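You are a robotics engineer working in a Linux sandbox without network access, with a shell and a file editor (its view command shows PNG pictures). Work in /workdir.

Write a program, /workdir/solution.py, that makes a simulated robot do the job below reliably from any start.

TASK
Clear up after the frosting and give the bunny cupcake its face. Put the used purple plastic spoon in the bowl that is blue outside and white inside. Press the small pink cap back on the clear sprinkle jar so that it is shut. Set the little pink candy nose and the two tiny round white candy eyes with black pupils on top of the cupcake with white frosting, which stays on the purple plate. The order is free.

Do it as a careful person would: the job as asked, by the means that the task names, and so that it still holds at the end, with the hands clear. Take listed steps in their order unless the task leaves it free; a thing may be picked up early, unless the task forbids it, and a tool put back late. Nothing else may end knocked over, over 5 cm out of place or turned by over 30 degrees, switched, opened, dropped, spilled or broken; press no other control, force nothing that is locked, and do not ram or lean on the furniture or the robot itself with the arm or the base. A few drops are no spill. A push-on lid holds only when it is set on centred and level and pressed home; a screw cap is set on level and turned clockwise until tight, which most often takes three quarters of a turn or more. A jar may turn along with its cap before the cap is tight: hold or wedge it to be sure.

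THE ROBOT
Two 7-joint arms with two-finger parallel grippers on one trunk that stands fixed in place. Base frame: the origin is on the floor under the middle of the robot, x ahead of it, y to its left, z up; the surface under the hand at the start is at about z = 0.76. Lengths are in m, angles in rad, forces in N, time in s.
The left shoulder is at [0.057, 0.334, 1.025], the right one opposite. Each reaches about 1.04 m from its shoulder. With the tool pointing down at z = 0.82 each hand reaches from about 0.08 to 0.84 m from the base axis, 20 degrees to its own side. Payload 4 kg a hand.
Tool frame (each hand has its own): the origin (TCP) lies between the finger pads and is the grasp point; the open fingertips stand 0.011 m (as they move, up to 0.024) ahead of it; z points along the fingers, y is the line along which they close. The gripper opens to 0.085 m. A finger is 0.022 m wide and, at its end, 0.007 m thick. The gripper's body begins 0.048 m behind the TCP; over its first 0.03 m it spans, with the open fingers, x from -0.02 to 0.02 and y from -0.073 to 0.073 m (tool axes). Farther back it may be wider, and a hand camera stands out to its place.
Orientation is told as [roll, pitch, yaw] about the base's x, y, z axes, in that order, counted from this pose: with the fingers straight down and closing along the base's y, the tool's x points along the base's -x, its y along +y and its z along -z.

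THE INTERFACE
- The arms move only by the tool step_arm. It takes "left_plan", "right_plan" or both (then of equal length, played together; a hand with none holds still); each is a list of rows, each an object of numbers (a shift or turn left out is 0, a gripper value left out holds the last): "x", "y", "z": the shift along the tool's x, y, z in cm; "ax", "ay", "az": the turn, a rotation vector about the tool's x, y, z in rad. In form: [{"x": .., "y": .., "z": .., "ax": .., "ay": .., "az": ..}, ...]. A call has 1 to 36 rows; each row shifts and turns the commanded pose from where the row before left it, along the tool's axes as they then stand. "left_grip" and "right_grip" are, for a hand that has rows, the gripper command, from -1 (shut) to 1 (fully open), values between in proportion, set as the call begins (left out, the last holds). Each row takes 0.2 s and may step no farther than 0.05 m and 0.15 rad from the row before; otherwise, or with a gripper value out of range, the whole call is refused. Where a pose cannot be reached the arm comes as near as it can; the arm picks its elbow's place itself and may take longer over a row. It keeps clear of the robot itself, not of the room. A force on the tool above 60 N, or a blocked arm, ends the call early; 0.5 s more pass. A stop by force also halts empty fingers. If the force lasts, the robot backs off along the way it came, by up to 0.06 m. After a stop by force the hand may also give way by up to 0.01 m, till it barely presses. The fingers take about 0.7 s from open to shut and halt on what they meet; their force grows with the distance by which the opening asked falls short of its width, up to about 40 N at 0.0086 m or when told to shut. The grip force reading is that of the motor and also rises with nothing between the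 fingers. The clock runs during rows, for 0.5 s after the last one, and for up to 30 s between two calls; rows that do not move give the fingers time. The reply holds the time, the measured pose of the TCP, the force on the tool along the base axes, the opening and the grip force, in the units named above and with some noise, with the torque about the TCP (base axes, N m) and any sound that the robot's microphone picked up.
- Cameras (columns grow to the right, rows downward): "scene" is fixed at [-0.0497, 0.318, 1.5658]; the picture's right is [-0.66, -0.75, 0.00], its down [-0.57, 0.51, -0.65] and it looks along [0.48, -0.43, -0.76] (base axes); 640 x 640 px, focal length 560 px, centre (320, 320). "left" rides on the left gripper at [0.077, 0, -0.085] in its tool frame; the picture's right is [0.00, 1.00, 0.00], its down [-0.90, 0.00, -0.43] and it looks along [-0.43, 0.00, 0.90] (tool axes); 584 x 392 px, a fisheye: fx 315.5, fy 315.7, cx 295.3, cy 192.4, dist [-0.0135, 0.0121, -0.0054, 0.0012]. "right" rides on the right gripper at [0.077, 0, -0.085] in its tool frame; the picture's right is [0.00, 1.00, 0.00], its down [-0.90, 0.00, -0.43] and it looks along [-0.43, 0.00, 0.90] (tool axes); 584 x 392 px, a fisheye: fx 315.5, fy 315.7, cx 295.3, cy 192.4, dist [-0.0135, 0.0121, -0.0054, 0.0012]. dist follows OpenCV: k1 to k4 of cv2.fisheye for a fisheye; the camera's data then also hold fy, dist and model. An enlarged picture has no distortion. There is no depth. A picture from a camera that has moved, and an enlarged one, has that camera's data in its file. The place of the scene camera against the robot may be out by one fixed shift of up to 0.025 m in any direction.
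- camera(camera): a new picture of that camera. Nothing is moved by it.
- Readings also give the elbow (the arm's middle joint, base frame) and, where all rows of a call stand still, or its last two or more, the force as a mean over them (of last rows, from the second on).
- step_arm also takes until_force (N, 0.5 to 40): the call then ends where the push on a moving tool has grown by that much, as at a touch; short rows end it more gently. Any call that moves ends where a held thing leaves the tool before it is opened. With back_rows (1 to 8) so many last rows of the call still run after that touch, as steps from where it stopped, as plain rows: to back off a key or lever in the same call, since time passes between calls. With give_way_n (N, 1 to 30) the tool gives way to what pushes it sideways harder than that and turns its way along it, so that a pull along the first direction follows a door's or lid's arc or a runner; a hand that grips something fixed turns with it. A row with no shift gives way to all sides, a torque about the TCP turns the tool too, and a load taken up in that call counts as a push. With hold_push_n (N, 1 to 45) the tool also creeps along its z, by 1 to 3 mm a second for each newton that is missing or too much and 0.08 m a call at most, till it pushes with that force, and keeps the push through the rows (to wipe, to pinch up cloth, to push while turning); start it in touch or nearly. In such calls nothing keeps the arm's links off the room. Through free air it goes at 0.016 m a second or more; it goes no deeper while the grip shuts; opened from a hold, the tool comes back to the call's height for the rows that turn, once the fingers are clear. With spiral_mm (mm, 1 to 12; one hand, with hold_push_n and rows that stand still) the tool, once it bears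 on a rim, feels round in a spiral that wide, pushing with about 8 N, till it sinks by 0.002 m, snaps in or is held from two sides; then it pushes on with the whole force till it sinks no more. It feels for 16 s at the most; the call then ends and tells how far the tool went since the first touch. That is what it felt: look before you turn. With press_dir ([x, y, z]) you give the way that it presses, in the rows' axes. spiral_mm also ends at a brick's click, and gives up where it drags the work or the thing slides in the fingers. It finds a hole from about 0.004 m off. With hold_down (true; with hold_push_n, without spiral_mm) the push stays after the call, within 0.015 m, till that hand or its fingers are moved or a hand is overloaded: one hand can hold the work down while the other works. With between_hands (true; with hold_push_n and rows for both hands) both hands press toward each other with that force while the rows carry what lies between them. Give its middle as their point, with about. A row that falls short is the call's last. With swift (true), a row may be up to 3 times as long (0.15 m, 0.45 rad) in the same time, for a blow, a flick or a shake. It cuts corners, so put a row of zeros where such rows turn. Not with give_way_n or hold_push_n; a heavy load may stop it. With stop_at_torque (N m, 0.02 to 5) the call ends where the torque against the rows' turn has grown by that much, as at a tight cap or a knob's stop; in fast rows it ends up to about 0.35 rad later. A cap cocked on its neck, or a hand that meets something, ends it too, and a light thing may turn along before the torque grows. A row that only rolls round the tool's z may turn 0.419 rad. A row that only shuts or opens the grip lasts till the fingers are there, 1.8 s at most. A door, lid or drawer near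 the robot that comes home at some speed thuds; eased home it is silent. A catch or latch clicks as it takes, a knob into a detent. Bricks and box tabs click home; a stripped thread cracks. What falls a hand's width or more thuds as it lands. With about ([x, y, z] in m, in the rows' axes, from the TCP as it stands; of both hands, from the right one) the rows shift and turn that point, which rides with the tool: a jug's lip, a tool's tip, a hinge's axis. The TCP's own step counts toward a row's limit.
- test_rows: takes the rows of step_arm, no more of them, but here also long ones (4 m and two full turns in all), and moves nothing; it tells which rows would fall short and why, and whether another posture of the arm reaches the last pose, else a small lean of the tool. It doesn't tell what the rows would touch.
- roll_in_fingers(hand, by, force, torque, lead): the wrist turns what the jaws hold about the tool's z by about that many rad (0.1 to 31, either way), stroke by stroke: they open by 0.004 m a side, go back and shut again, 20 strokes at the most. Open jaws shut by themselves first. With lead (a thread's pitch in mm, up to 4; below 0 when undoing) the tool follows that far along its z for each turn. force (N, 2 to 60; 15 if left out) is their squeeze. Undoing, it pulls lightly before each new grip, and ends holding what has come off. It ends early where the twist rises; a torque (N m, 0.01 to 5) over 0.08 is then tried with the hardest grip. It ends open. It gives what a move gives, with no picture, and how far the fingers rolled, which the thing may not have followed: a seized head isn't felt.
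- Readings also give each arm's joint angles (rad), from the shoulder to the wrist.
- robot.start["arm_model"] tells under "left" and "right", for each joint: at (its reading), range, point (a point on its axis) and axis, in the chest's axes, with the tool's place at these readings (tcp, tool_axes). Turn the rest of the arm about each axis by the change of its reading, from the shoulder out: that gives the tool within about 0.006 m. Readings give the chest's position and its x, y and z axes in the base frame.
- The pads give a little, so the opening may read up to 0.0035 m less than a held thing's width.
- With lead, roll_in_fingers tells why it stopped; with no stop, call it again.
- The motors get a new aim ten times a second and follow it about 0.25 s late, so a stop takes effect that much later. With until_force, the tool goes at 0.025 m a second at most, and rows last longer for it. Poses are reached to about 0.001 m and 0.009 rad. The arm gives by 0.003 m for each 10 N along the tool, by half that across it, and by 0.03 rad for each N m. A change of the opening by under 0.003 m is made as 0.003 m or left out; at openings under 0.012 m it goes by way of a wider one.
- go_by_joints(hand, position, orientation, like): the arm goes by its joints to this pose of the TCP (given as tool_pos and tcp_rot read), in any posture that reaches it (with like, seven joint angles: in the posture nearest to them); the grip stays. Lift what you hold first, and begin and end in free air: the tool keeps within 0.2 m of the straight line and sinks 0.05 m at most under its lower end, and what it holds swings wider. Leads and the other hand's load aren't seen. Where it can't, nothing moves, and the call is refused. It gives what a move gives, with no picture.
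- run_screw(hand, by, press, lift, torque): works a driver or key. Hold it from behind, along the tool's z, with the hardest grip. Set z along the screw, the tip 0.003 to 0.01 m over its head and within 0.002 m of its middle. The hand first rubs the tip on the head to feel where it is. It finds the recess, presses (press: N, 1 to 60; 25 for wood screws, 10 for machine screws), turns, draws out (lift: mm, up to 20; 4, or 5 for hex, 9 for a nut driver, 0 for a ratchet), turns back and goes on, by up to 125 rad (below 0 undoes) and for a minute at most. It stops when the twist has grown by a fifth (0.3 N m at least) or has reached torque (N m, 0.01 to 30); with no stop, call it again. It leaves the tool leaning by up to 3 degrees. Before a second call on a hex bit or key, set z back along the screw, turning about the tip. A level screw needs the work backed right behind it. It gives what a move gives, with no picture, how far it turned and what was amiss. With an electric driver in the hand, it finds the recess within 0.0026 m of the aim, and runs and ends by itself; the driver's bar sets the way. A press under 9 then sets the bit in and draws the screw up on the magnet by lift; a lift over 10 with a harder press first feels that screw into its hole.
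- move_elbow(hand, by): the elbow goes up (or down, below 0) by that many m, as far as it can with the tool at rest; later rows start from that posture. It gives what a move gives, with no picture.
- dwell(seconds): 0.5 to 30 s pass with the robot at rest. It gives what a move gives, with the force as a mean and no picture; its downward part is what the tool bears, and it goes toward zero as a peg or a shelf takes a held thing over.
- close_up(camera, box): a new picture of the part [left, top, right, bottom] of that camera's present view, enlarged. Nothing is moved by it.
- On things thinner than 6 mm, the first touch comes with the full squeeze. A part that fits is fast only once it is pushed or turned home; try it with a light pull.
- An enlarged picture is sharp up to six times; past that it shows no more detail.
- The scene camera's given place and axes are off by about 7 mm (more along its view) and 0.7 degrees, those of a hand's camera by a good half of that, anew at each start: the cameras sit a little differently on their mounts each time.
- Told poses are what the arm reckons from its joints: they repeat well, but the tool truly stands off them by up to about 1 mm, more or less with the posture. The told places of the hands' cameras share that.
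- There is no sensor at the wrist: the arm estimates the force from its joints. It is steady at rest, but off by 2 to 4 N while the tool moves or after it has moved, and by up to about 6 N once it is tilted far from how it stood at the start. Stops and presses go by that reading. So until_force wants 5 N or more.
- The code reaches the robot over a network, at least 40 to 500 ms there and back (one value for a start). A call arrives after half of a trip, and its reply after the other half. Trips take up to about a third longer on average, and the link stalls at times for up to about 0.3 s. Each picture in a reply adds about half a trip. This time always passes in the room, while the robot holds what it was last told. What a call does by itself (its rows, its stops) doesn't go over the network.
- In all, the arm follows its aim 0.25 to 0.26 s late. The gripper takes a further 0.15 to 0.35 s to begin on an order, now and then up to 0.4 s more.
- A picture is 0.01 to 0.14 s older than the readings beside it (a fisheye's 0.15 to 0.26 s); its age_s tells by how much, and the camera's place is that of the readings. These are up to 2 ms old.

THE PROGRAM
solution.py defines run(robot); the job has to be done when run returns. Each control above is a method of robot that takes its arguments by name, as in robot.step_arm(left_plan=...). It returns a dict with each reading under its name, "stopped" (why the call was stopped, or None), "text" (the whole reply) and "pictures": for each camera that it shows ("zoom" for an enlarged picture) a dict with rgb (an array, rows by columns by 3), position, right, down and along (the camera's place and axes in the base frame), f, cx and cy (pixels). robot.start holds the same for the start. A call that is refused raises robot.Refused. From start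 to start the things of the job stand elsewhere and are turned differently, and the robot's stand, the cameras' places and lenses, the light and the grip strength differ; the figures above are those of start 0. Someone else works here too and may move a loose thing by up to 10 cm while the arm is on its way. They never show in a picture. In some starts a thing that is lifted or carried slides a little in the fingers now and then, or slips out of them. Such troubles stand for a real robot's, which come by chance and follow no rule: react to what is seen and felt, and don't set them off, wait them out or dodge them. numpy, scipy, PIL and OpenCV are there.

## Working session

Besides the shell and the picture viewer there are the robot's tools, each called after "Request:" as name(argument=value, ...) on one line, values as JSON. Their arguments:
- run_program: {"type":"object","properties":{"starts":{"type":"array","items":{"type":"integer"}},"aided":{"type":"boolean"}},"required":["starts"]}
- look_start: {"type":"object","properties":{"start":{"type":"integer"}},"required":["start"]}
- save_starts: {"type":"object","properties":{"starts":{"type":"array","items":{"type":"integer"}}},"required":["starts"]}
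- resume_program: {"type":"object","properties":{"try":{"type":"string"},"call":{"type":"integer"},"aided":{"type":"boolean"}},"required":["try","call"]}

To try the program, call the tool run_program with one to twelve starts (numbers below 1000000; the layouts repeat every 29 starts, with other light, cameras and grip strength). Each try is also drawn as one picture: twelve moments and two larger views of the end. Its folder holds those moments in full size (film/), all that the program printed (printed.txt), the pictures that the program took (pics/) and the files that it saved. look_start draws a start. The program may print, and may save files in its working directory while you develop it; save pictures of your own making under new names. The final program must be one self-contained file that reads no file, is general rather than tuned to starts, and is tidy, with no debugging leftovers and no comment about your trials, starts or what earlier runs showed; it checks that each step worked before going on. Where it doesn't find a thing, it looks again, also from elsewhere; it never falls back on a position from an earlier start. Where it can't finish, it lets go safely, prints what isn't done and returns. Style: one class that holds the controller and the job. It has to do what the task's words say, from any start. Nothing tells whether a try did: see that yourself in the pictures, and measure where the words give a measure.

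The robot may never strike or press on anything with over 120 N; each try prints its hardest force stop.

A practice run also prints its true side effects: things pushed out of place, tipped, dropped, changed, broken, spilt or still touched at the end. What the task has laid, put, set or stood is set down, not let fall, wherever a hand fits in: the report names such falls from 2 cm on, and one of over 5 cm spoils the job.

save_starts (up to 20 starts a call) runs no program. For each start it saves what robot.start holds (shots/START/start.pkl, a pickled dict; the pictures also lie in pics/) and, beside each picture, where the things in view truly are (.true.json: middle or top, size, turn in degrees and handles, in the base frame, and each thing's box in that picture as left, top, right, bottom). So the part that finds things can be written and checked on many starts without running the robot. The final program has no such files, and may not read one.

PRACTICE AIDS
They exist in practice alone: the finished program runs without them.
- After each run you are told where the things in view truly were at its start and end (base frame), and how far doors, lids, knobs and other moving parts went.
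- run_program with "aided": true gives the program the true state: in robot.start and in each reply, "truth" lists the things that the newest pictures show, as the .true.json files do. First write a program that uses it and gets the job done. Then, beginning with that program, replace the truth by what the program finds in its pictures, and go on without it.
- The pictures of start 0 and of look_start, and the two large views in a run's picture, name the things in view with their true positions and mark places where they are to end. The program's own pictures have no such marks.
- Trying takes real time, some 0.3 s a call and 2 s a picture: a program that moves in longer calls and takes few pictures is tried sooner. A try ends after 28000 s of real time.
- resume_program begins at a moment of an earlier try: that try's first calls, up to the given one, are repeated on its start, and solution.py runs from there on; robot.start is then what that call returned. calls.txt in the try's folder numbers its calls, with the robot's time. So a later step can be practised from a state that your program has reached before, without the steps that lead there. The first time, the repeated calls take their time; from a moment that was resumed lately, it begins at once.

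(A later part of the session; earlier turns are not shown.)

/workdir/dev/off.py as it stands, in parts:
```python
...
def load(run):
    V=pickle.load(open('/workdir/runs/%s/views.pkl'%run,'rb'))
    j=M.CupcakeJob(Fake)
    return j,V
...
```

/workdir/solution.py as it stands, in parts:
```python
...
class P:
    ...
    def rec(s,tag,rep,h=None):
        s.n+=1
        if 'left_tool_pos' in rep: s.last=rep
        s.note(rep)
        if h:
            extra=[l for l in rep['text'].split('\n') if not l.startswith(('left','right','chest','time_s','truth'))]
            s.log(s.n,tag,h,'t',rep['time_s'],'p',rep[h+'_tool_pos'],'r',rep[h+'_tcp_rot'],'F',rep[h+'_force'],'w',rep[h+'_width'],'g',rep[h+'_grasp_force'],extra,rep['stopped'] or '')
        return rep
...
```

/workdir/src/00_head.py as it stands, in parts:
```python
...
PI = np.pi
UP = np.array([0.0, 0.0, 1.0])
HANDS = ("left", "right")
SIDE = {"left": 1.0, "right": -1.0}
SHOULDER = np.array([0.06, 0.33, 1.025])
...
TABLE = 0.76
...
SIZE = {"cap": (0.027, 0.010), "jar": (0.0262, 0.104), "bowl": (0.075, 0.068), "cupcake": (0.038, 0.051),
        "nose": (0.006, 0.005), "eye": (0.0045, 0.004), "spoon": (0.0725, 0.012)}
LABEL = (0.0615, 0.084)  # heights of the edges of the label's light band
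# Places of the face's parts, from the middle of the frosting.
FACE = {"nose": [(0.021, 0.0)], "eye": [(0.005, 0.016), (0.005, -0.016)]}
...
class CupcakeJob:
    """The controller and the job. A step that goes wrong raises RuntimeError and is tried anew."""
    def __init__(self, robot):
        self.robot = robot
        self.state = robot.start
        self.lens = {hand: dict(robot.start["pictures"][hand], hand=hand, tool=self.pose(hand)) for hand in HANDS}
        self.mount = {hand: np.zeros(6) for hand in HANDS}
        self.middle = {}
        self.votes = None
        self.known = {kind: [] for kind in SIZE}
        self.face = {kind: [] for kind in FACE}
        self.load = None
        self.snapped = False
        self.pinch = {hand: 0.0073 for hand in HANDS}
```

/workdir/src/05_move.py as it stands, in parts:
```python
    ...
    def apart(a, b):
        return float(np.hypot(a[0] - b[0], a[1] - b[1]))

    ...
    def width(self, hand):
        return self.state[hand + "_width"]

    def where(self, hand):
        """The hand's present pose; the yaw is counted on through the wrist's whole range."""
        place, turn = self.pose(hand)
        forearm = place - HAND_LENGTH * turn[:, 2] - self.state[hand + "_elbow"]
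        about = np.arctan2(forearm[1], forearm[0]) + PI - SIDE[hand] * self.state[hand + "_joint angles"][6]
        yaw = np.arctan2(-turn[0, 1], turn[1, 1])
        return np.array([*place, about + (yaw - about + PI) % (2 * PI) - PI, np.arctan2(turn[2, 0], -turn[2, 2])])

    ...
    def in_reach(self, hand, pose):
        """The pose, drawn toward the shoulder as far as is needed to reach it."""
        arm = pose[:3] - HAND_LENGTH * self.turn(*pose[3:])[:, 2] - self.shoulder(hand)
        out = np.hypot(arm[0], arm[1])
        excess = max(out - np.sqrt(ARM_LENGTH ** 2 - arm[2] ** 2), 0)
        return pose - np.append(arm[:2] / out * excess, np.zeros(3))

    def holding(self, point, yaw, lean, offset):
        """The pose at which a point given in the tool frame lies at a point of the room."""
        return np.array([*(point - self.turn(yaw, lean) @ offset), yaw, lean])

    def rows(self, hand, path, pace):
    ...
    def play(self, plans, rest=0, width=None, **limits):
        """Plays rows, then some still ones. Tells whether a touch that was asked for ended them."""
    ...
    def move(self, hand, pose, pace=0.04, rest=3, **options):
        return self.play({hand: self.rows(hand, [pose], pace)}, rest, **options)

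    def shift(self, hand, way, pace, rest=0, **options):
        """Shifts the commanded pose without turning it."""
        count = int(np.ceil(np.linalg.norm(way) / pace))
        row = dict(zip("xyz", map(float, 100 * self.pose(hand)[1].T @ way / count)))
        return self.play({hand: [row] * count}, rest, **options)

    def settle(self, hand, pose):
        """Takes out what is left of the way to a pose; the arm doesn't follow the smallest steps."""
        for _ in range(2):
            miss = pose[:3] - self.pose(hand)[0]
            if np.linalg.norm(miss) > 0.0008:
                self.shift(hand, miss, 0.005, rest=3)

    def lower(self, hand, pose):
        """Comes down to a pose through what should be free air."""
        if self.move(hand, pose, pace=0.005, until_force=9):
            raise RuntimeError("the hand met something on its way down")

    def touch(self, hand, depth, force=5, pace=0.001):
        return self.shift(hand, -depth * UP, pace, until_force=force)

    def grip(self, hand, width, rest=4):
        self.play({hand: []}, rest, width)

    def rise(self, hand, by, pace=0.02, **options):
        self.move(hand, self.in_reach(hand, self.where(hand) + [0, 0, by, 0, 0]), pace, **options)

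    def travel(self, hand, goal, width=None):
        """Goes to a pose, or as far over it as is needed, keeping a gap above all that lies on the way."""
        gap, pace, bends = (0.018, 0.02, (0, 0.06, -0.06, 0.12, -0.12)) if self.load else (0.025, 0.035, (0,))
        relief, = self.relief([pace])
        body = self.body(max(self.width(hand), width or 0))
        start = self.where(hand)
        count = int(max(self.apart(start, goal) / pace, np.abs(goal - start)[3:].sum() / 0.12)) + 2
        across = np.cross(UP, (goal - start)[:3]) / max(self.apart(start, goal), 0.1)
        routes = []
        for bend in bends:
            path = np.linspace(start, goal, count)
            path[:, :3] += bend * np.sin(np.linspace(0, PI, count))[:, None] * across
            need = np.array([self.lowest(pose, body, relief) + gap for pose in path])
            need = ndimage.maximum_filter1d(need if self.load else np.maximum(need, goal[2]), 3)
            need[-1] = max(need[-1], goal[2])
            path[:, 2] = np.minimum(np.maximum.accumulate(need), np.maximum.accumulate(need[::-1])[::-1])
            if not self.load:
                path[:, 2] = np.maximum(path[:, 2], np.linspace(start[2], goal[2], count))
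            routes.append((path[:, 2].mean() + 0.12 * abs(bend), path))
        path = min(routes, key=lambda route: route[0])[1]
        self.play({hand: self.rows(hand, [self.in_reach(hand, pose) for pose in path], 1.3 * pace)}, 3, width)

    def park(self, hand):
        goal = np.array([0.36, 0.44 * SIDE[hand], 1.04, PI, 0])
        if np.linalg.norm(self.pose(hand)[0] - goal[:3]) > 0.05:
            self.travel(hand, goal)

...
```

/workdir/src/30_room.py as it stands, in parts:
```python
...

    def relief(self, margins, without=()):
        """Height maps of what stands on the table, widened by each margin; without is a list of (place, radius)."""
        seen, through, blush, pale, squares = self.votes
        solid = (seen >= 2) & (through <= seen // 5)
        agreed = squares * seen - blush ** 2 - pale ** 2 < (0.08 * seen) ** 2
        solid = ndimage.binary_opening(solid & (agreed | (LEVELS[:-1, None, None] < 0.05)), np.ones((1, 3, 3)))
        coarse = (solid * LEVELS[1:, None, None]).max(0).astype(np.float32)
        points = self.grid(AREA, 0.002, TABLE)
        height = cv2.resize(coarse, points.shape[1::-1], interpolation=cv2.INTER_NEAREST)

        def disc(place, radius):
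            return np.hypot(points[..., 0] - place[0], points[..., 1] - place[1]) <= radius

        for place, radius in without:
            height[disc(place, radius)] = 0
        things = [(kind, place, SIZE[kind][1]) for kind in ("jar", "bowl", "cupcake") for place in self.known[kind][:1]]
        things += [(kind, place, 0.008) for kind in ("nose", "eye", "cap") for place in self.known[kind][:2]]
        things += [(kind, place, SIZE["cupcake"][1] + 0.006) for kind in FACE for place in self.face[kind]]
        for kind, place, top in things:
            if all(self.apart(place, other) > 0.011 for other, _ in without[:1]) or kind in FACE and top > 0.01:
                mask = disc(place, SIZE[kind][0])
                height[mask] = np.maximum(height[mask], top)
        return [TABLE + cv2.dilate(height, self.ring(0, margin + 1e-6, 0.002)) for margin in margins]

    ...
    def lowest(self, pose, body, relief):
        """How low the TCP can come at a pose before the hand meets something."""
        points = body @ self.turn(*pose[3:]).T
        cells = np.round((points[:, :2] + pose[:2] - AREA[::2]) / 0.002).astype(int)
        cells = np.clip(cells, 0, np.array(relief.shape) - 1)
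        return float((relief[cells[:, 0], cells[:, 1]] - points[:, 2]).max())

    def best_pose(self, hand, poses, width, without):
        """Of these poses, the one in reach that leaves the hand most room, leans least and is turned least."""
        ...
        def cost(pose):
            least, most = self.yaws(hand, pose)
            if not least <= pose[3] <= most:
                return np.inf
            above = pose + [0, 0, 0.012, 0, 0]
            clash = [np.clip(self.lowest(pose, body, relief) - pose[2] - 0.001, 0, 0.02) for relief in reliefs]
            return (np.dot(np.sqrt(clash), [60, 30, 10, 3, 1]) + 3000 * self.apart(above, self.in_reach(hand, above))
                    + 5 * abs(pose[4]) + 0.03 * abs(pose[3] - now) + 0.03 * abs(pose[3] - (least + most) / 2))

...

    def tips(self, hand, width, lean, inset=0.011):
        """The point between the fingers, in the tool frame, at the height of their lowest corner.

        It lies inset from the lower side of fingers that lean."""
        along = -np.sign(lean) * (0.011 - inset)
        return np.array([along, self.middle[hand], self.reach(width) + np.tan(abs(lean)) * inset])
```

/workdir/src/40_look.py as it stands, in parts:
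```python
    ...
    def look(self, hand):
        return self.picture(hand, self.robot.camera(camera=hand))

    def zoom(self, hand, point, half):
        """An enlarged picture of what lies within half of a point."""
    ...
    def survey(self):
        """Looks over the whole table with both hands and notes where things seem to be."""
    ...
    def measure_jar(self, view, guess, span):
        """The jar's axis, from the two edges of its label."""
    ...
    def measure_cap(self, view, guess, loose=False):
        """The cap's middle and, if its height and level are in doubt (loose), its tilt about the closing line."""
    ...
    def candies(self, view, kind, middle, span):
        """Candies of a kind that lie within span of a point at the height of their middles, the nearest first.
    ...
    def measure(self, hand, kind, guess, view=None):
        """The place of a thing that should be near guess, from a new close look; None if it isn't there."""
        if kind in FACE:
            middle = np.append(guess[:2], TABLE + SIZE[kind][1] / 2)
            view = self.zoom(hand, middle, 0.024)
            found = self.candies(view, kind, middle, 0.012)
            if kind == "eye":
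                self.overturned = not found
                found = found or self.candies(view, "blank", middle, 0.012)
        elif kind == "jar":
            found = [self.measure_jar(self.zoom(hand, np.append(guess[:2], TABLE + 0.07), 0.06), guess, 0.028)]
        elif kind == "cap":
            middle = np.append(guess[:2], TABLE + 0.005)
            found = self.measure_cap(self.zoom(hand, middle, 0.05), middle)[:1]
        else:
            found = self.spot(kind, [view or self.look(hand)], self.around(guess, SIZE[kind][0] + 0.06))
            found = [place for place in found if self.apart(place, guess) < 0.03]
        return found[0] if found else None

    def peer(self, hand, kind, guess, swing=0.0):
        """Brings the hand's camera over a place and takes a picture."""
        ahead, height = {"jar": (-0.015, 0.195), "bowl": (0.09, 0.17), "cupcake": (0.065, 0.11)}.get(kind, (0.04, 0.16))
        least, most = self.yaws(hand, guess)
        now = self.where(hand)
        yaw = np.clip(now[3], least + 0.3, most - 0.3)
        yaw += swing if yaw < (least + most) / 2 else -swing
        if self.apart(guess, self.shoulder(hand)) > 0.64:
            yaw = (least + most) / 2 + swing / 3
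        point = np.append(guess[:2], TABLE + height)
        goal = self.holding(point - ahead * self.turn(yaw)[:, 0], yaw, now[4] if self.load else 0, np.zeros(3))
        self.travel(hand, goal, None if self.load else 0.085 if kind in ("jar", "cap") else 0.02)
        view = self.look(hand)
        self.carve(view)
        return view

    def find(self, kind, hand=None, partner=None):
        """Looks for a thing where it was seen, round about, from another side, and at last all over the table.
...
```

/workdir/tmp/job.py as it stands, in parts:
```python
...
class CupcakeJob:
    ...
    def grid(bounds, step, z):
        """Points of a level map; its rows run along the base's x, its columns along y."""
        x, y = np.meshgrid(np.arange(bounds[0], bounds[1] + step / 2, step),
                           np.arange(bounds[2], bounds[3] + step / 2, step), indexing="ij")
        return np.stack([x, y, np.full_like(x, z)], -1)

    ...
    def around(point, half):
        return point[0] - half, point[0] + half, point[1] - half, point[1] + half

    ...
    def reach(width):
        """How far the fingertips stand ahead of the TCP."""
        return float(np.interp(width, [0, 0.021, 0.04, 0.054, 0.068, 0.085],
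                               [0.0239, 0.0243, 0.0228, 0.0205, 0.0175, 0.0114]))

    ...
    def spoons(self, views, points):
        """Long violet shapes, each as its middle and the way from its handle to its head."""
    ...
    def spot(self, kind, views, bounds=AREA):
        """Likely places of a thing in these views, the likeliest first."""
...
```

```bash
cd /workdir; python3 - <<'E'
p='src/00_head.py'; s=open(p).read()
s=s.replace('''# Places of the face's parts''','''# Opening on the way down, opening asked for the hold, height of the last look before a thing is taken.
GRIPS = {"cap": (0.068, 0.050, 0.03), "nose": (0.022, 0.006, 0.02), "eye": (0.018, 0.0076, 0.02),
         "spoon": (0.028, 0.003, 0.07)}
# Places of the face's parts''')
s=s.replace('''UP = np.array([0.0, 0.0, 1.0])
''','''UP = np.array([0.0, 0.0, 1.0])
RAISED = np.array([0.0, 0.0, 1.0, 0.0, 0.0])
''')
s=s.replace('''        self.snapped = False
        self.pinch = {hand: 0.0073 for hand in HANDS}
''','''        self.snapped = False
        self.overturned = False
        self.spoon_way = None
        self.finished = set()
''')
open(p,'w').write(s)

p='src/05_move.py'; s=open(p).read()
a=s.index('    def travel('); b=s.index('    def park(')
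s=s[:a]+'''    def travel(self, hand, goal, width=None):
        """Goes to a pose, or as far over it as is needed, on a level that clears all that lies on the way."""
        gap, pace, bends = (0.016, 0.02, (0, 0.06, -0.06, 0.12, -0.12)) if self.load else (0.02, 0.03, (0,))
        relief, = self.relief([pace])
        body = self.body(max(self.width(hand), width or 0))
        start = self.where(hand)
        count = int(max(self.apart(start, goal) / pace, np.abs(goal - start)[3:].sum() / 0.12)) + 2
        across = np.cross(UP, (goal - start)[:3]) / max(self.apart(start, goal), 0.1)
        routes = []
        for bend in bends:
            path = np.linspace(start, goal, count)
            path[:, :3] += bend * np.sin(np.linspace(0, PI, count))[:, None] * across
            need = [self.lowest(pose, body, relief) + gap for pose in path]
            path[:, 2] = max(*need, start[2], goal[2])
            routes.append((path[0, 2] + 0.2 * abs(bend), [*path, goal + max(need[-1] - goal[2], 0) * RAISED]))
        path = min(routes, key=lambda route: route[0])[1]
        self.play({hand: self.rows(hand, [self.in_reach(hand, pose) for pose in path], 1.4 * pace)}, 3, width)

    def hover(self, hand, pose, width=None):
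        self.travel(hand, pose, width)
        if self.where(hand)[2] > pose[2] + 0.002:
            self.lower(hand, pose)

'''+s[b:]
s=s.replace("self.where(hand) + [0, 0, by, 0, 0]","self.where(hand) + by * RAISED")
open(p,'w').write(s)

p='src/30_room.py'; s=open(p).read()
a=s.index('        for place, radius in without:'); b=s.index('        return [TABLE + cv2.dilate')
s=s[:a]+'''        things = [(place, *SIZE[kind]) for kind in ("bowl", "jar", "cupcake") for place in self.known[kind][:1]]
        for place, radius, top in things:
            height[disc(place, radius + 0.012)] = np.minimum(height[disc(place, radius + 0.012)], top)
        things += [(place, *SIZE[kind]) for kind in ("nose", "eye", "cap") for place in self.known[kind][:2]]
        things += [(place, SIZE[kind][0], SIZE["cupcake"][1] + 0.012) for kind in FACE for place in self.face[kind]]
        if without:
            height[disc(*without)] = 0
        for place, radius, top in things:
            if not without or self.apart(place, without[0]) > 0.005:
                height[disc(place, radius)] = np.maximum(height[disc(place, radius)], top)
'''+s[b:]
s=s.replace('def relief(self, margins, without=()):','def relief(self, margins, without=None):')
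s=s.replace('without is a list of (place, radius).','without is a (place, radius) to leave out.')
s=s.replace('above = pose + [0, 0, 0.012, 0, 0]','above = pose + 0.012 * RAISED')
a=s.index('    def tips(')
s=s[:a]+'''    def tips(self, hand, width, lean):
        """The point between the fingers, in the tool frame, at the height of their lowest corner."""
        return np.array([0, self.middle[hand], self.reach(width) + 0.011 * np.tan(abs(lean))])
'''
open(p,'w').write(s)

p='src/40_look.py'; s=open(p).read()
s=s.replace('''        else:
            found = self.spot(kind, [view or self.look(hand)], self.around(guess, SIZE[kind][0] + 0.06))
''','''        elif kind == "spoon":
            found = self.spoons([view or self.look(hand)], self.grid(self.around(guess, 0.12), 0.0015, TABLE + 0.005))
            self.spoon_way = found[0][1] if found else None
            found = [middle for middle, _ in found]
        else:
            found = self.spot(kind, [view or self.look(hand)], self.around(guess, SIZE[kind][0] + 0.06))
''')
s=s.replace('''            yaw = (least + most) / 2 + swing / 3
''','''            yaw = (least + most) / 2 + swing / 3 - (PI / 2 if kind == "jar" else 0)
''')
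s=s.replace('0.085 if kind in ("jar", "cap") else 0.02)','0.02 if kind in FACE else 0.085)')
open(p,'w').write(s)
E
cat > src/50_job.py <<'E'

    # ---------------------------------------------------------------- taking and letting go

    def lose(self):
        """Notes that the load has left the hand, and over which place."""
        if self.load:
            place, turn = self.pose(self.load["hand"])
            self.known[self.load["kind"]].insert(0, place + turn @ self.load["at"])
        self.load = None

    def close_on(self, hand, kind):
        """Shuts the fingers. An eye springs out of a firm grip, so it is pinched a little tighter each time."""
        asked = GRIPS[kind][1]
        for step in range(8 if kind == "eye" else 1):
            if step:
                self.grip(hand, 0.014, rest=2)
            self.grip(hand, asked - 0.0001 * step)
            if self.state[hand + "_grasp_force"] > (0.8 if kind == "eye" else 4) and self.width(hand) > asked:
                return
        raise RuntimeError("the fingers shut on nothing")

    def pick(self, hand, kind, place, stances):
        """Takes a thing from the table in the best of these stances, and sees that it came along."""
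        (radius, height), (opening, asked, look) = SIZE[kind], GRIPS[kind]

        def pose_at(place, yaw, lean):
            return self.holding(np.append(place[:2], TABLE), yaw, lean, self.tips(hand, opening, lean))

        pose = self.best_pose(hand, [pose_at(place, *stance) for stance in stances], opening,
                              (place, min(radius, 0.03) + 0.006))
        self.hover(hand, self.in_reach(hand, pose + look * RAISED), 0.06 if kind == "spoon" else opening)
        seen = self.measure(hand, kind, place)
        if seen is None or self.apart(seen, place) > 0.01:
            raise RuntimeError("the %s has been moved" % kind)
        pose = pose_at(seen, *pose[3:])
        self.move(hand, pose + (height + 0.006) * RAISED, pace=0.015, width=opening)
        self.lower(hand, pose + 0.005 * RAISED)
        self.settle(hand, pose + 0.005 * RAISED)
        if not self.touch(hand, 0.012) or self.where(hand)[2] > pose[2] + 0.0045:
            raise RuntimeError("the fingers did not come down beside the %s" % kind)
        if kind not in FACE:
            self.shift(hand, (self.reach(asked + 0.004) - self.reach(opening) + 0.001) * UP, 0.005)
        self.close_on(hand, kind)
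        tcp, turn = self.pose(hand)
        middle = np.append(seen[:2], TABLE + height / 2)
        angles = np.linspace(0, 2 * PI, 24)
        outline = radius * np.column_stack([np.cos(angles), np.sin(angles), 0 * angles])
        if kind == "spoon":
            outline = np.outer(np.linspace(-radius, radius, 24), self.spoon_way)
        self.load = {"hand": hand, "kind": kind, "home": self.where(hand), "at": (middle - tcp) @ turn,
                     "shape": (middle - tcp + outline - height / 2 * UP) @ turn}
        self.known[kind] = [other for other in self.known[kind] if self.apart(other, seen) > 0.011]
        self.rise(hand, 0.014, pace=0.005)
        self.check_load()

    def check_load(self, view=None):
        """Sees where the load sits in the fingers now."""
        hand, kind = self.load["hand"], self.load["kind"]
        place, turn = self.pose(hand)
        guess = place + turn @ self.load["at"]
        if kind in FACE:
            view = self.zoom(hand, guess, 0.018)
            found = self.candies(view, "blank" if kind == "eye" and self.overturned else kind, guess, 0.005)
        elif kind == "cap":
            found = self.measure_cap(view or self.zoom(hand, guess, 0.05), guess)[:1]
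        else:
            found = [guess] if self.width(hand) > 0.008 else []
        if not found or found[0] is None:
            raise RuntimeError("the %s does not sit right in the fingers" % kind)
        self.load["at"] = (found[0] - place) @ turn

    def let_go(self, hand, opening, by):
        self.load = None
        self.grip(hand, opening)
        self.rise(hand, by, pace=0.01)

    def put_back(self):
        """Sets the load down where it was taken."""
        hand, kind, home = (self.load[key] for key in ("hand", "kind", "home"))
        if self.apart(self.where(hand), home) > 0.005:
            self.travel(hand, home + 0.02 * RAISED)
        if not self.move(hand, home + 0.006 * RAISED, pace=0.005, until_force=9):
            self.touch(hand, 0.007)
        self.lose()
        self.let_go(hand, GRIPS[kind][0], 0.02)

    def recover(self):
        """Leaves both hands empty and in free air."""
        for _ in range(3):
            try:
                if self.load:
                    self.put_back()
                for hand in HANDS:
                    if self.where(hand)[2] < 0.9:
                        self.let_go(hand, self.width(hand) + 0.008, 0.905 - self.where(hand)[2])
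                return
            except (RuntimeError, self.robot.Refused) as trouble:
                print("While backing off:", trouble)

    # ---------------------------------------------------------------- the job

    def over_jar(self, hand, jar, leans, offset):
        """The best pose that holds a point of the tool a little over the jar's mouth."""
        poses = [self.holding(jar + 0.022 * UP, yaw, lean, offset) for yaw, lean in self.stances(hand, jar, leans)]
        return self.best_pose(hand, poses, GRIPS["cap"][0], (jar, 0.04))

    def centre_cap(self, hand, gap):
        """Brings the held cap over the jar's axis, gap above the rim. Tells whether the jar was there."""
        view = self.zoom(hand, self.known["jar"][0], 0.06)
        jar = self.measure_jar(view, self.known["jar"][0], 0.012)
        if jar is None:
            return False
        self.known["jar"][0] = jar
        self.check_load(view)
        pose = self.holding(jar + (gap + 0.005) * UP, *self.where(hand)[3:], self.load["at"])
        self.move(hand, pose, pace=0.005)
        self.settle(hand, pose)
        return True

    def set_cap(self, hand):
        for _ in range(3):
            self.hover(hand, self.over_jar(hand, self.known["jar"][0], [self.load["home"][4]], self.load["at"]))
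            if self.centre_cap(hand, 0.006) and self.centre_cap(hand, 0.003):
                break
            self.find("jar", hand)
        else:
            raise RuntimeError("the jar's place could not be measured")
        self.touch(hand, 0.012, force=6)
        self.touch(hand, 0.012, force=20)
        self.let_go(hand, GRIPS["cap"][0], 0.025)

    def press_cap(self, hand):
        """Presses on the cap's middle with the fingertips, ever harder, till it is heard to snap home."""
        jar = self.known["jar"][0]
        yaw, lean = self.where(hand)[3:]
        corner = np.array([-0.011 * np.sign(lean) * (abs(lean) > 0.03), self.middle[hand], self.reach(0.02)])
        self.move(hand, self.holding(jar + 0.014 * UP, yaw, lean, corner), pace=0.01, width=0.02)
        free = self.state[hand + "_force"][2]
        self.touch(hand, 0.02, force=6)
        for _ in range(10):
            push = self.state[hand + "_force"][2] - free
            if self.snapped or push > 47:
                break
            self.shift(hand, -min(10, 52 - push) / 3300 * UP, 0.001, rest=1)
        self.rise(hand, 0.03, pace=0.01)

    def shut_jar(self):
        hand, jar = self.find("jar", partner="cap")
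        lean = self.over_jar(hand, jar, (0, 0.07, 0.13, 0.2, 0.28), np.array([0, 0, 0.017]))[4]
        cap = self.find("cap", hand)[1]
        self.pick(hand, "cap", cap, self.stances(hand, cap, [lean]))
        self.snapped = False
        self.set_cap(hand)
        self.press_cap(hand)
        if not self.snapped:
            raise RuntimeError("the cap did not snap home")
        self.finished.add("cap")

    def read_face(self, hand, cake):
        top = np.append(cake[:2], TABLE + SIZE["cupcake"][1] + 0.001)
        view = self.zoom(hand, top, 0.05)
        self.face = {kind: self.candies(view, kind, top, 0.034) for kind in FACE}
        self.finished -= set(FACE)
        self.finished |= {kind for kind in FACE if len(self.face[kind]) >= len(FACE[kind])}

    def add_candy(self, kind):
        hand, place = self.find(kind, partner="cupcake")
        self.pick(hand, kind, place, self.stances(hand, place))
        for _ in range(3):
            cake = self.find("cupcake", hand)[1]
            slots = [np.append(cake[:2] + slot, TABLE + SIZE["cupcake"][1] + SIZE[kind][1] / 2 + 0.0015) for slot in FACE[kind]]
            slot = max(slots, key=lambda slot: min([self.apart(slot, other) for other in sum(self.face.values(), [])] + [1]))
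            stances = self.stances(hand, cake, [self.load["home"][4]])
            pose = self.best_pose(hand, [self.holding(slot, *stance, self.load["at"]) for stance in stances], 0.016, (cake, 0.04))
            self.hover(hand, pose + 0.018 * RAISED)
            again = self.measure(hand, "cupcake", cake)
            if again is not None and self.apart(again, cake) < 0.012:
                break
        else:
            raise RuntimeError("the cupcake's place could not be measured")
        self.check_load()
        self.lower(hand, self.holding(slot, *pose[3:], self.load["at"]))
        self.let_go(hand, self.width(hand) + 0.006, 0.02)
        before = len(self.face[kind])
        self.move(hand, self.where(hand) + np.append(0.02 * UP - 0.02 * self.pose(hand)[1][:, 0], [0, 0]), width=0.06)
        self.read_face(hand, cake)
        if len(self.face[kind]) <= before:
            self.known[kind].insert(0, slot)
            raise RuntimeError("the %s is not seen on the cupcake" % kind)

    def stow_spoon(self):
        """Lays the spoon into the bowl head first, leaning as it will come to rest."""
        hand, spoon = self.find("spoon", partner="bowl")
        heading = np.arctan2(self.spoon_way[1], self.spoon_way[0])
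        self.pick(hand, "spoon", spoon, [(heading + PI * half, 0) for half in range(-2, 4)])
        head = self.spoon_way @ self.pose(hand)[1][:, 0]
        bowl = self.find("bowl", hand)[1]
        poses = [self.holding(np.append(bowl[:2], TABLE + 0.046) - 0.027 * head * self.turn(yaw)[:, 0], yaw, lean, self.load["at"])
                 for yaw, lean in self.stances(hand, bowl, [-0.52 * head])]
        pose = self.best_pose(hand, poses, 0.03, (bowl, SIZE["bowl"][0] + 0.015))
        self.hover(hand, pose + 0.075 * RAISED)
        self.move(hand, pose + 0.02 * RAISED, pace=0.01, rest=0)
        self.touch(hand, 0.035, pace=0.002)
        self.let_go(hand, 0.03, 0.09)
        self.finished.add("spoon")

    def run(self):
        steps = {"cap": (self.shut_jar, "the jar is not shut"),
                 "nose": (lambda: self.add_candy("nose"), "the nose is not on the cupcake"),
                 "eye": (lambda: self.add_candy("eye"), "an eye is not on the cupcake"),
                 "spoon": (self.stow_spoon, "the spoon is not in the bowl")}
        tries = {"cap": 3, "nose": 3, "eye": 5, "spoon": 3}
        while todo := [name for name in steps if name not in self.finished and tries[name]]:
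            tries[todo[0]] -= 1
            try:
                if self.votes is None:
                    self.survey()
                steps[todo[0]][0]()
            except (RuntimeError, self.robot.Refused) as trouble:
                print("At the %s: %s" % (todo[0], trouble))
                self.recover()
        for hand in HANDS:
            self.park(hand)
        for name, (_, undone) in steps.items():
            if name not in self.finished:
                print("Not done:", undone)
E
cat > src/90_run.py <<'E'


def run(robot):
    CupcakeJob(robot).run()
E
cat > dev/wrap.py <<'E'


# ======== development wrapper
import pickle, time, traceback
NAMES={'cap':'jar cap','jar':'sprinkle jar','bowl':'cereal bowl','cupcake':'frosted cupcake','nose':'candy nose','eye':'candy eye','spoon':'plastic spoon'}
def fmt(x):
    if isinstance(x,np.ndarray): return '['+' '.join('%.4f'%v for v in x.ravel()[:6])+']'
    if isinstance(x,(float,np.floating)): return '%.4f'%x
    if isinstance(x,dict): return '{..}'
    if isinstance(x,(list,tuple)): return '('+', '.join(fmt(v) for v in x[:4])+(' ..' if len(x)>4 else '')+')'
    return str(x)
class Spy:
    def __init__(s,robot):
        s.r=robot; s.start=robot.start; s.Refused=robot.Refused; s.n=0; s.f=open('log.txt','w'); s.truth=robot.start.get('truth'); s.depth=0; s.seen={}
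    def log(s,*a): print('  '*s.depth+' '.join(fmt(x) for x in a),file=s.f,flush=True)
    def __getattr__(s,name):
        def call(**k):
            s.n+=1
            rep=getattr(s.r,name)(**k)
            if rep.get('pictures') and rep.get('truth') is not None: s.truth=rep['truth']
            if 'left_tool_pos' in rep:
                extra=[l[:110] for l in rep['text'].split('\n') if not l.startswith(('left_','right_','chest','time_s','truth'))]
                for h in HANDS:
                    if h+'_plan' in k or k.get('hand')==h:
                        s.log('#%d'%s.n,h[0],'t%.1f'%rep['time_s'],'n%d'%len(k.get(h+'_plan',[])),np.array(rep[h+'_tool_pos']),'F',rep[h+'_force'].__repr__(),'w',rep[h+'_width'],'g%.1f'%rep[h+'_grasp_force'],*extra)
            return rep
        return call
class Dev(CupcakeJob):
    views=[]
    def picture(self,hand,reply):
        v=super().picture(hand,reply)
        keep={k:x for k,x in v.items() if not(isinstance(x,np.ndarray) and x.ndim==2 and x.shape[0]>10)}
        keep.update(truth=reply.get('truth'),call=self.robot.n,tag='/'.join(self.stack),load=dict(self.load) if self.load else None)
        self.views.append(keep); self.robot.log('#%d'%self.robot.n,'VIEW',len(self.views)-1)
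        return v
    def true(self,kind,p):
        T=[t for t in self.robot.truth or [] if t['name']==NAMES.get(kind,'candy eye')]
        if not T or p is None: return ''
        t=min(T,key=lambda t:self.apart(t['centre'],p))
        return 'ERR[%s] mm %s z %.3f tilt %s'%(kind,np.round((np.array(p[:2])-t['centre'][:2])*1000,1),t['centre'][2],t.get('tilt'))
def spy(name,after=None):
    base=getattr(CupcakeJob,name)
    def f(self,*a,**k):
        r=self.robot; r.log('>',name,*[x for x in a if not isinstance(x,dict)]); r.depth+=1; self.stack.append(name); t=time.process_time()
        try: out=base(self,*a,**k)
        except Exception as e:
            r.log('!!',type(e).__name__,str(e)[:150]); raise
        finally: r.depth-=1; self.stack.pop()
        if after: r.log('<',name,out,*after(self,out,*a),'cpu%.1f'%(time.process_time()-t))
        return out
    setattr(Dev,name,f)
Dev.stack=[]
for n in ('find','pick','put_back','recover','set_cap','press_cap','shut_jar','add_candy','stow_spoon','lose','let_go','centre_cap','peer','close_on','read_face','check_load','park'):
    if hasattr(CupcakeJob,n): spy(n)
spy('survey',lambda s,o:['middle',s.middle['left'],s.middle['right']]+['\n      %s %s %s'%(k,fmt(v),'') for k,v in s.known.items()])
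spy('measure',lambda s,o,h,kind,*a:[s.true(kind,o)])
spy('measure_jar',lambda s,o,*a:[s.true('jar',o),'fit',getattr(s,'fit','')])
spy('measure_cap',lambda s,o,*a:[s.true('cap',o[0]),'fit',getattr(s,'fit','')])
spy('candies',lambda s,o,v,kind,*a:[s.true(kind,p) for p in o]+['fit',getattr(s,'fit','')])
spy('best_pose',lambda s,o,*a:[])
def run(robot):
    job=Dev(Spy(robot))
    try: MAIN(job)
    finally:
        pickle.dump(dict(views=job.views,mount=job.mount,middle=job.middle,known=job.known,votes=job.votes),open('views.pkl','wb'))
def MAIN(job): job.run()
E
cat > dev/build.sh <<'E'
#!/bin/bash
# build.sh final | dev [extra.py]
cd /workdir
if [ "$1" = final ]; then cat src/[0-9]*.py > solution.py; else cat src/[0-8]*.py dev/wrap.py $2 > solution.py; fi
python3 -c "import ast;ast.parse(open('solution.py').read())" && wc -l solution.py
E
chmod +x dev/build.sh; dev/build.sh dev; python3 -m pyflakes solution.py 2>/dev/null; python3 --version
```

```text
1078 solution.py
Python 3.13.15
```

Request:
run_program(starts=[29,1,4,13], aided=true)

```text
start 29: the program ran to its end; ended at 532 s after 296 calls; force stops 0; side effects: none; picture: runs/013_start29/film.png
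truly, at the start (base frame, m): plastic spoon middle [0.295, -0.181, 0.766], turned 63.0 degrees; cereal bowl middle [0.518, -0.15, 0.794], turned 90.0 degrees; sprinkle jar middle [0.346, 0.171, 0.812], turned -173.0 degrees; candy nose middle [0.575, 0.167, 0.762], turned 112.0 degrees; frosted cupcake middle [0.355, 0.019, 0.789]; candy eye middle [0.474, 0.249, 0.762], turned -170.0 degrees; candy eye middle [0.541, 0.056, 0.762], turned -127.0 degrees; golden syrup bottle flip lid middle [0.57, 0.5, 0.931], turned to -0.0 degrees (shut 0.0, open 150.0); golden syrup bottle middle [0.57, 0.5, 0.843], turned 110.0 degrees; sugar bunny ear middle [0.395, -0.039, 0.765], turned 114.0 degrees; sugar bunny ear middle [0.407, -0.012, 0.765], turned 98.0 degrees; plastic plate middle [0.353, 0.0, 0.77], turned 93.0 degrees; liquorice whisker middle [0.331, -0.043, 0.764], turned 150.0 degrees; plastic spoon middle [0.413, 0.475, 0.766], turned -174.0 degrees; liquorice whisker middle [0.319, -0.018, 0.764], turned 120.0 degrees; jar cap middle [0.38, 0.24, 0.765], turned 90.0 degrees
truly, at the end (base frame, m): plastic spoon middle [0.49, -0.165, 0.807], turned 28.0 degrees; cereal bowl middle [0.518, -0.15, 0.794], turned 90.0 degrees; sprinkle jar middle [0.346, 0.171, 0.812], turned -173.0 degrees; candy nose middle [0.617, 0.129, 0.762], turned 112.0 degrees; frosted cupcake middle [0.355, 0.019, 0.789]; candy eye middle [0.474, 0.249, 0.762], turned -170.0 degrees; candy eye middle [0.544, 0.061, 0.762], turned -136.0 degrees; plastic spoon middle [0.413, 0.475, 0.766], turned -174.0 degrees; golden syrup bottle middle [0.57, 0.5, 0.843], turned 110.0 degrees; plain cupcake in a blue case middle [0.34, 0.654, 0.801]; turntable platter middle [0.615, -0.43,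 0.823], turned to 0.0 degrees (shut 0.0, open 360.0); jar cap middle [0.38, 0.24, 0.765], turned 90.0 degrees; cake turntable middle [0.615, -0.43, 0.786], turned 90.0 degrees; cooling rack middle [0.45, 0.69, 0.769], turned 180.0 degrees; plain cupcake in a yellow case middle [0.56, 0.651, 0.802]; plain cupcake in a pink case middle [0.45, 0.73, 0.801]
truly, parts that move: golden syrup bottle flip lid turns from 0 (shut) to 150 (open) degrees: -0 at the start, -0 to -0 on the way, -0 at the end; turntable platter turns from 0 (shut) to 360 (open) degrees: 0 at the start, 0 to 0 on the way, 0 at the end
At the cap: the cap was not found
At the cap: the cap was not found
At the cap: the cap was not found
At the nose: the nose has been moved
At the nose: the nose does not sit right in the fingers
At the nose: the nose does not sit right in the fingers
At the eye: the eye does not sit right in the fingers
At the eye: the eye does not sit right in the fingers
At the eye: the eye does not sit right in the fingers
At the eye: the eye does not sit right in the fingers
At the eye: the eye does not sit right in the fingers
Not done: the jar is not shut
Not done: the nose is not on the cupcake
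Not done: an eye is not on the cupcake

start 1: the program crashed; ended at 447 s after 258 calls; force stops 0; side effects: none; picture: runs/013_start1/film.png
truly, at the start (base frame, m): plastic spoon middle [0.522, -0.38, 0.766], turned 8.0 degrees; cereal bowl middle [0.562, -0.25, 0.794], turned 90.0 degrees; sprinkle jar middle [0.408, 0.055, 0.812], turned -70.0 degrees; candy nose middle [0.593, 0.152, 0.762], turned 168.0 degrees; frosted cupcake middle [0.399, -0.081, 0.789]; candy eye middle [0.712, 0.178, 0.762], turned 156.0 degrees; candy eye middle [0.642, 0.044, 0.762], turned 102.0 degrees; golden syrup bottle flip lid middle [0.62, 0.4, 0.931], turned to -0.0 degrees (shut 0.0, open 150.0); jar cap middle [0.43, 0.14, 0.765], turned 90.0 degrees; sugar bunny ear middle [0.439, -0.139, 0.765], turned 114.0 degrees; liquorice whisker middle [0.375, -0.143, 0.764], turned 150.0 degrees; plastic plate middle [0.397, -0.1, 0.77], turned 93.0 degrees; sugar bunny ear middle [0.451, -0.112, 0.765], turned 98.0 degrees; plastic spoon middle [0.457, 0.375, 0.766], turned -174.0 degrees; golden syrup bottle middle [0.62, 0.4, 0.843], turned 110.0 degrees
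truly, at the end (base frame, m): plastic spoon middle [0.533, -0.253, 0.806], turned 10.0 degrees; cereal bowl middle [0.562, -0.25, 0.794], turned 90.0 degrees; sprinkle jar middle [0.408, 0.055, 0.812], turned -70.0 degrees; candy nose middle [0.594, 0.155, 0.762], turned 172.0 degrees; frosted cupcake middle [0.399, -0.081, 0.789]; candy eye middle [0.712, 0.178, 0.762], turned 156.0 degrees; candy eye middle [0.645, 0.05, 0.762], turned 103.0 degrees; golden syrup bottle flip lid middle [0.62, 0.4, 0.931], turned to -0.0 degrees (shut 0.0, open 150.0); sugar bunny ear middle [0.439, -0.139, 0.765], turned 114.0 degrees; sugar bunny ear middle [0.451, -0.112, 0.765], turned 98.0 degrees; plastic spoon middle [0.457, 0.375, 0.766], turned -174.0 degrees; liquorice whisker middle [0.375, -0.143, 0.764], turned 150.0 degrees; plastic plate middle [0.742, -0.24, 0.77], turned 86.0 degrees; plastic plate middle [0.397, -0.1, 0.77], turned 93.0 degrees; sugar bunny ear middle [0.745, -0.278, 0.765], turned -100.0 degrees; golden syrup bottle middle [0.62, 0.4, 0.843], turned 110.0 degrees
truly, parts that move: golden syrup bottle flip lid turns from 0 (shut) to 150 (open) degrees: -0 at the start, -0 to -0 on the way, -0 at the end; turntable platter turns from 0 (shut) to 360 (open) degrees: 0 at the start, 0 to 0 on the way, 0 at the end
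At the cap: the cap does not sit right in the fingers
At the cap: the cap does not sit right in the fingers
At the cap: the cap does not sit right in the fingers
At the nose: the cupcake was not found
At the nose: the cupcake was not found
At the nose: the cupcake was not found
At the eye: the eye does not sit right in the fingers
At the eye: the eye does not sit right in the fingers
At the eye: the eye does not sit right in the fingers
At the eye: the eye does not sit right in the fingers
At the eye: the eye does not sit right in the fingers
Traceback (most recent call last):
  File "solution.py", line 1075, in run
    try: MAIN(job)
         ~~~~^^^^^
  File "solution.py", line 1078, in MAIN
    def MAIN(job): job.run()
                   ~~~~~~~^^
  File "solution.py", line 1009, in run
    self.park(hand)
    ~~~~~~~~~^^^^^^
  File "solution.py", line 1057, in f
    try: out=base(self,*a,**k)
             ~~~~^^^^^^^^^^^^^
  File "solution.py", line 187, in park
    self.travel(hand, goal)
    ~~~~~~~~~~~^^^^^^^^^^^^
  File "solution.py", line 177, in travel
    self.play({hand: self.rows(hand, [self.in_reach(hand, pose) for pose in path], 1.4 * pace)}, 3, width)
    ~~~~~~~~~^^^^^^^^^^^^^^^^^^^^^^^^^^^^^^^^^^^^^^^^^^^^^^^^^^^^^^^^^^^^^^^^^^^^^^^^^^^^^^^^^^^^^^^^^^^^^
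  File "solution.py", line 128, in play
    raise RuntimeError(why or "a pose is out of reach")
RuntimeError: a pose is out of reach

start 4: the program crashed; ended at 547 s after 278 calls; force stops 0; side effects: purple spoon is still touched; picture: runs/013_start4/film.png
truly, at the start (base frame, m): plastic spoon middle [0.353, -0.277, 0.766], turned -125.0 degrees; cereal bowl middle [0.544, -0.2, 0.794], turned 90.0 degrees; sprinkle jar middle [0.648, 0.265, 0.812], turned -85.0 degrees; candy nose middle [0.614, 0.208, 0.762], turned 2.0 degrees; frosted cupcake middle [0.381, -0.031, 0.789]; candy eye middle [0.576, 0.244, 0.762], turned -142.0 degrees; candy eye middle [0.657, 0.119, 0.762], turned -160.0 degrees; jar cap middle [0.38, 0.19, 0.765], turned 90.0 degrees; golden syrup bottle flip lid middle [0.57, 0.45, 0.931], turned to -0.0 degrees (shut 0.0, open 150.0); sugar bunny ear middle [0.421, -0.089, 0.765], turned 114.0 degrees; sugar bunny ear middle [0.433, -0.062, 0.765], turned 98.0 degrees; liquorice whisker middle [0.357, -0.093, 0.764], turned 150.0 degrees; plastic plate middle [0.379, -0.05, 0.77], turned 93.0 degrees; liquorice whisker middle [0.345, -0.068, 0.764], turned 120.0 degrees; golden syrup bottle middle [0.57, 0.45, 0.843], turned 110.0 degrees; plastic spoon middle [0.439, 0.425, 0.766], turned -174.0 degrees
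truly, at the end (base frame, m): plastic spoon middle [0.176, 0.358, 0.909], turned -99.0 degrees; cereal bowl middle [0.544, -0.2, 0.794], turned 90.0 degrees; sprinkle jar middle [0.648, 0.265, 0.812], turned -85.0 degrees; candy nose middle [0.574, 0.014, 0.762], turned -88.0 degrees; frosted cupcake middle [0.381, -0.031, 0.789]; candy eye middle [0.49, 0.288, 0.762], turned -141.0 degrees; candy eye middle [0.669, 0.114, 0.762], turned -147.0 degrees; golden syrup bottle flip lid middle [0.57, 0.45, 0.931], turned to -0.0 degrees (shut 0.0, open 150.0); plastic spoon middle [0.439, 0.425, 0.766], turned -174.0 degrees; plain cupcake in a blue case middle [0.34, 0.604, 0.801]; golden syrup bottle middle [0.57, 0.45, 0.843], turned 110.0 degrees; jar cap middle [0.38, 0.19, 0.765], turned 90.0 degrees; cooling rack middle [0.45, 0.64, 0.769], turned 180.0 degrees; plain cupcake in a yellow case middle [0.56, 0.601, 0.802]; plain cupcake in a pink case middle [0.45, 0.68, 0.801]; ramekin middle [0.675, 0.395, 0.783], turned 90.0 degrees
truly, parts that move: golden syrup bottle flip lid turns from 0 (shut) to 150 (open) degrees: -0 at the start, -0 to -0 on the way, -0 at the end; turntable platter turns from 0 (shut) to 360 (open) degrees: 0 at the start, 0 to 0 on the way, 0 at the end
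At the cap: the cap was not found
At the cap: the cap was not found
At the cap: the cap was not found
At the nose: the nose does not sit right in the fingers
While backing off: stopped in row 7 (left hand): the held thing left the tool; the commanded pose is now the measured one
At the nose: the nose has been moved
At the nose: the nose has been moved
At the eye: the fingers shut on nothing
At the eye: the eye has been moved
At the eye: the eye does not sit right in the fingers
At the eye: the eye does not sit right in the fingers
At the eye: the eye does not sit right in the fingers
At the spoon: a pose is out of reach
While backing off: a pose is out of reach
While backing off: a pose is out of reach
While backing off: a pose is out of reach
At the spoon: the spoon was not found
While backing off: a pose is out of reach
While backing off: a pose is out of reach
While backing off: a pose is out of reach
At the spoon: the spoon was not found
While backing off: a pose is out of reach
While backing off: a pose is out of reach
While backing off: a pose is out of reach
Traceback (most recent call last):
  File "solution.py", line 1075, in run
    try: MAIN(job)
         ~~~~^^^^^
  File "solution.py", line 1078, in MAIN
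    def MAIN(job): job.run()
                   ~~~~~~~^^
  File "solution.py", line 1009, in run
    self.park(hand)
    ~~~~~~~~~^^^^^^
  File "solution.py", line 1057, in f
    try: out=base(self,*a,**k)
             ~~~~^^^^^^^^^^^^^
  File "solution.py", line 187, in park
    self.travel(hand, goal)
    ~~~~~~~~~~~^^^^^^^^^^^^
  File "solution.py", line 177, in travel
    self.play({hand: self.rows(hand, [self.in_reach(hand, pose) for pose in path], 1.4 * pace)}, 3, width)
    ~~~~~~~~~^^^^^^^^^^^^^^^^^^^^^^^^^^^^^^^^^^^^^^^^^^^^^^^^^^^^^^^^^^^^^^^^^^^^^^^^^^^^^^^^^^^^^^^^^^^^^
  File "solution.py", line 128, in play
    raise RuntimeError(why or "a pose is out of reach")
RuntimeError: a pose is out of reach

start 13: the program ran to its end; ended at 580 s after 279 calls; force stops 1, the hardest at 60 N; side effects: none; picture: runs/013_start13/film.png
truly, at the start (base frame, m): plastic spoon middle [0.317, -0.291, 0.766], turned 163.0 degrees; cereal bowl middle [0.519, -0.25, 0.794], turned 90.0 degrees; sprinkle jar middle [0.742, 0.074, 0.812], turned 91.0 degrees; candy nose middle [0.564, -0.085, 0.762], turned 53.0 degrees; frosted cupcake middle [0.356, -0.081, 0.789]; candy eye middle [0.633, 0.169, 0.762], turned -8.0 degrees; candy eye middle [0.64, 0.194, 0.762], turned -97.0 degrees; sugar bunny ear middle [0.396, -0.139, 0.765], turned 114.0 degrees; sugar bunny ear middle [0.408, -0.112, 0.765], turned 98.0 degrees; liquorice whisker middle [0.332, -0.143, 0.764], turned 150.0 degrees; golden syrup bottle flip lid middle [0.57, 0.4, 0.931], turned to -0.0 degrees (shut 0.0, open 150.0); jar cap middle [0.38, 0.14, 0.765], turned 90.0 degrees; plastic plate middle [0.354, -0.1, 0.77], turned 93.0 degrees; liquorice whisker middle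 [0.32, -0.118, 0.764], turned 120.0 degrees; liquorice whisker middle [0.299, -0.094, 0.764], turned 90.0 degrees; golden syrup bottle middle [0.57, 0.4, 0.843], turned 110.0 degrees
truly, at the end (base frame, m): plastic spoon middle [0.54, -0.252, 0.809], turned 168.0 degrees; cereal bowl middle [0.518, -0.25, 0.794], turned 90.0 degrees; sprinkle jar middle [0.742, 0.074, 0.812], turned 91.0 degrees; candy nose middle [0.564, -0.08, 0.762], turned 40.0 degrees; frosted cupcake middle [0.356, -0.081, 0.789]; candy eye middle [0.633, 0.169, 0.762], turned -8.0 degrees; candy eye middle [0.642, 0.197, 0.762], turned -99.0 degrees; plain cupcake in a blue case middle [0.34, 0.555, 0.801]; plastic spoon middle [0.414, 0.375, 0.766], turned -174.0 degrees; golden syrup bottle middle [0.57, 0.4, 0.843], turned 110.0 degrees; cooling rack middle [0.45, 0.59, 0.769], turned -180.0 degrees; plain cupcake in a yellow case middle [0.559, 0.551, 0.802]; turntable platter middle [0.615, -0.53, 0.823], turned to 0.0 degrees (shut 0.0, open 360.0); cake turntable middle [0.615, -0.53, 0.786], turned 90.0 degrees; jar cap middle [0.382, 0.142, 0.765], turned 90.0 degrees; liquorice whisker middle [0.332, -0.143, 0.764], turned 150.0 degrees
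truly, parts that move: golden syrup bottle flip lid turns from 0 (shut) to 150 (open) degrees: -0 at the start, -0 to -0 on the way, -0 at the end; turntable platter turns from 0 (shut) to 360 (open) degrees: 0 at the start, 0 to 0 on the way, 0 at the end
At the cap: the cap does not sit right in the fingers
At the cap: the cap does not sit right in the fingers
At the cap: the cap does not sit right in the fingers
At the nose: the nose does not sit right in the fingers
At the nose: the nose does not sit right in the fingers
At the nose: the nose does not sit right in the fingers
At the eye: stopped in row 2 (left hand): the force on the tool passed its limit at 60 N (the readings are from after the stop); the commanded pose is now the measured one
At the eye: the eye does not sit right in the fingers
At the eye: the eye does not sit right in the fingers
At the eye: stopped in row 3 (left hand): the held thing left the tool; the commanded pose is now the measured one
At the eye: the fingers shut on nothing
Not done: the jar is not shut
Not done: the nose is not on the cupcake
Not done: an eye is not on the cupcake
```

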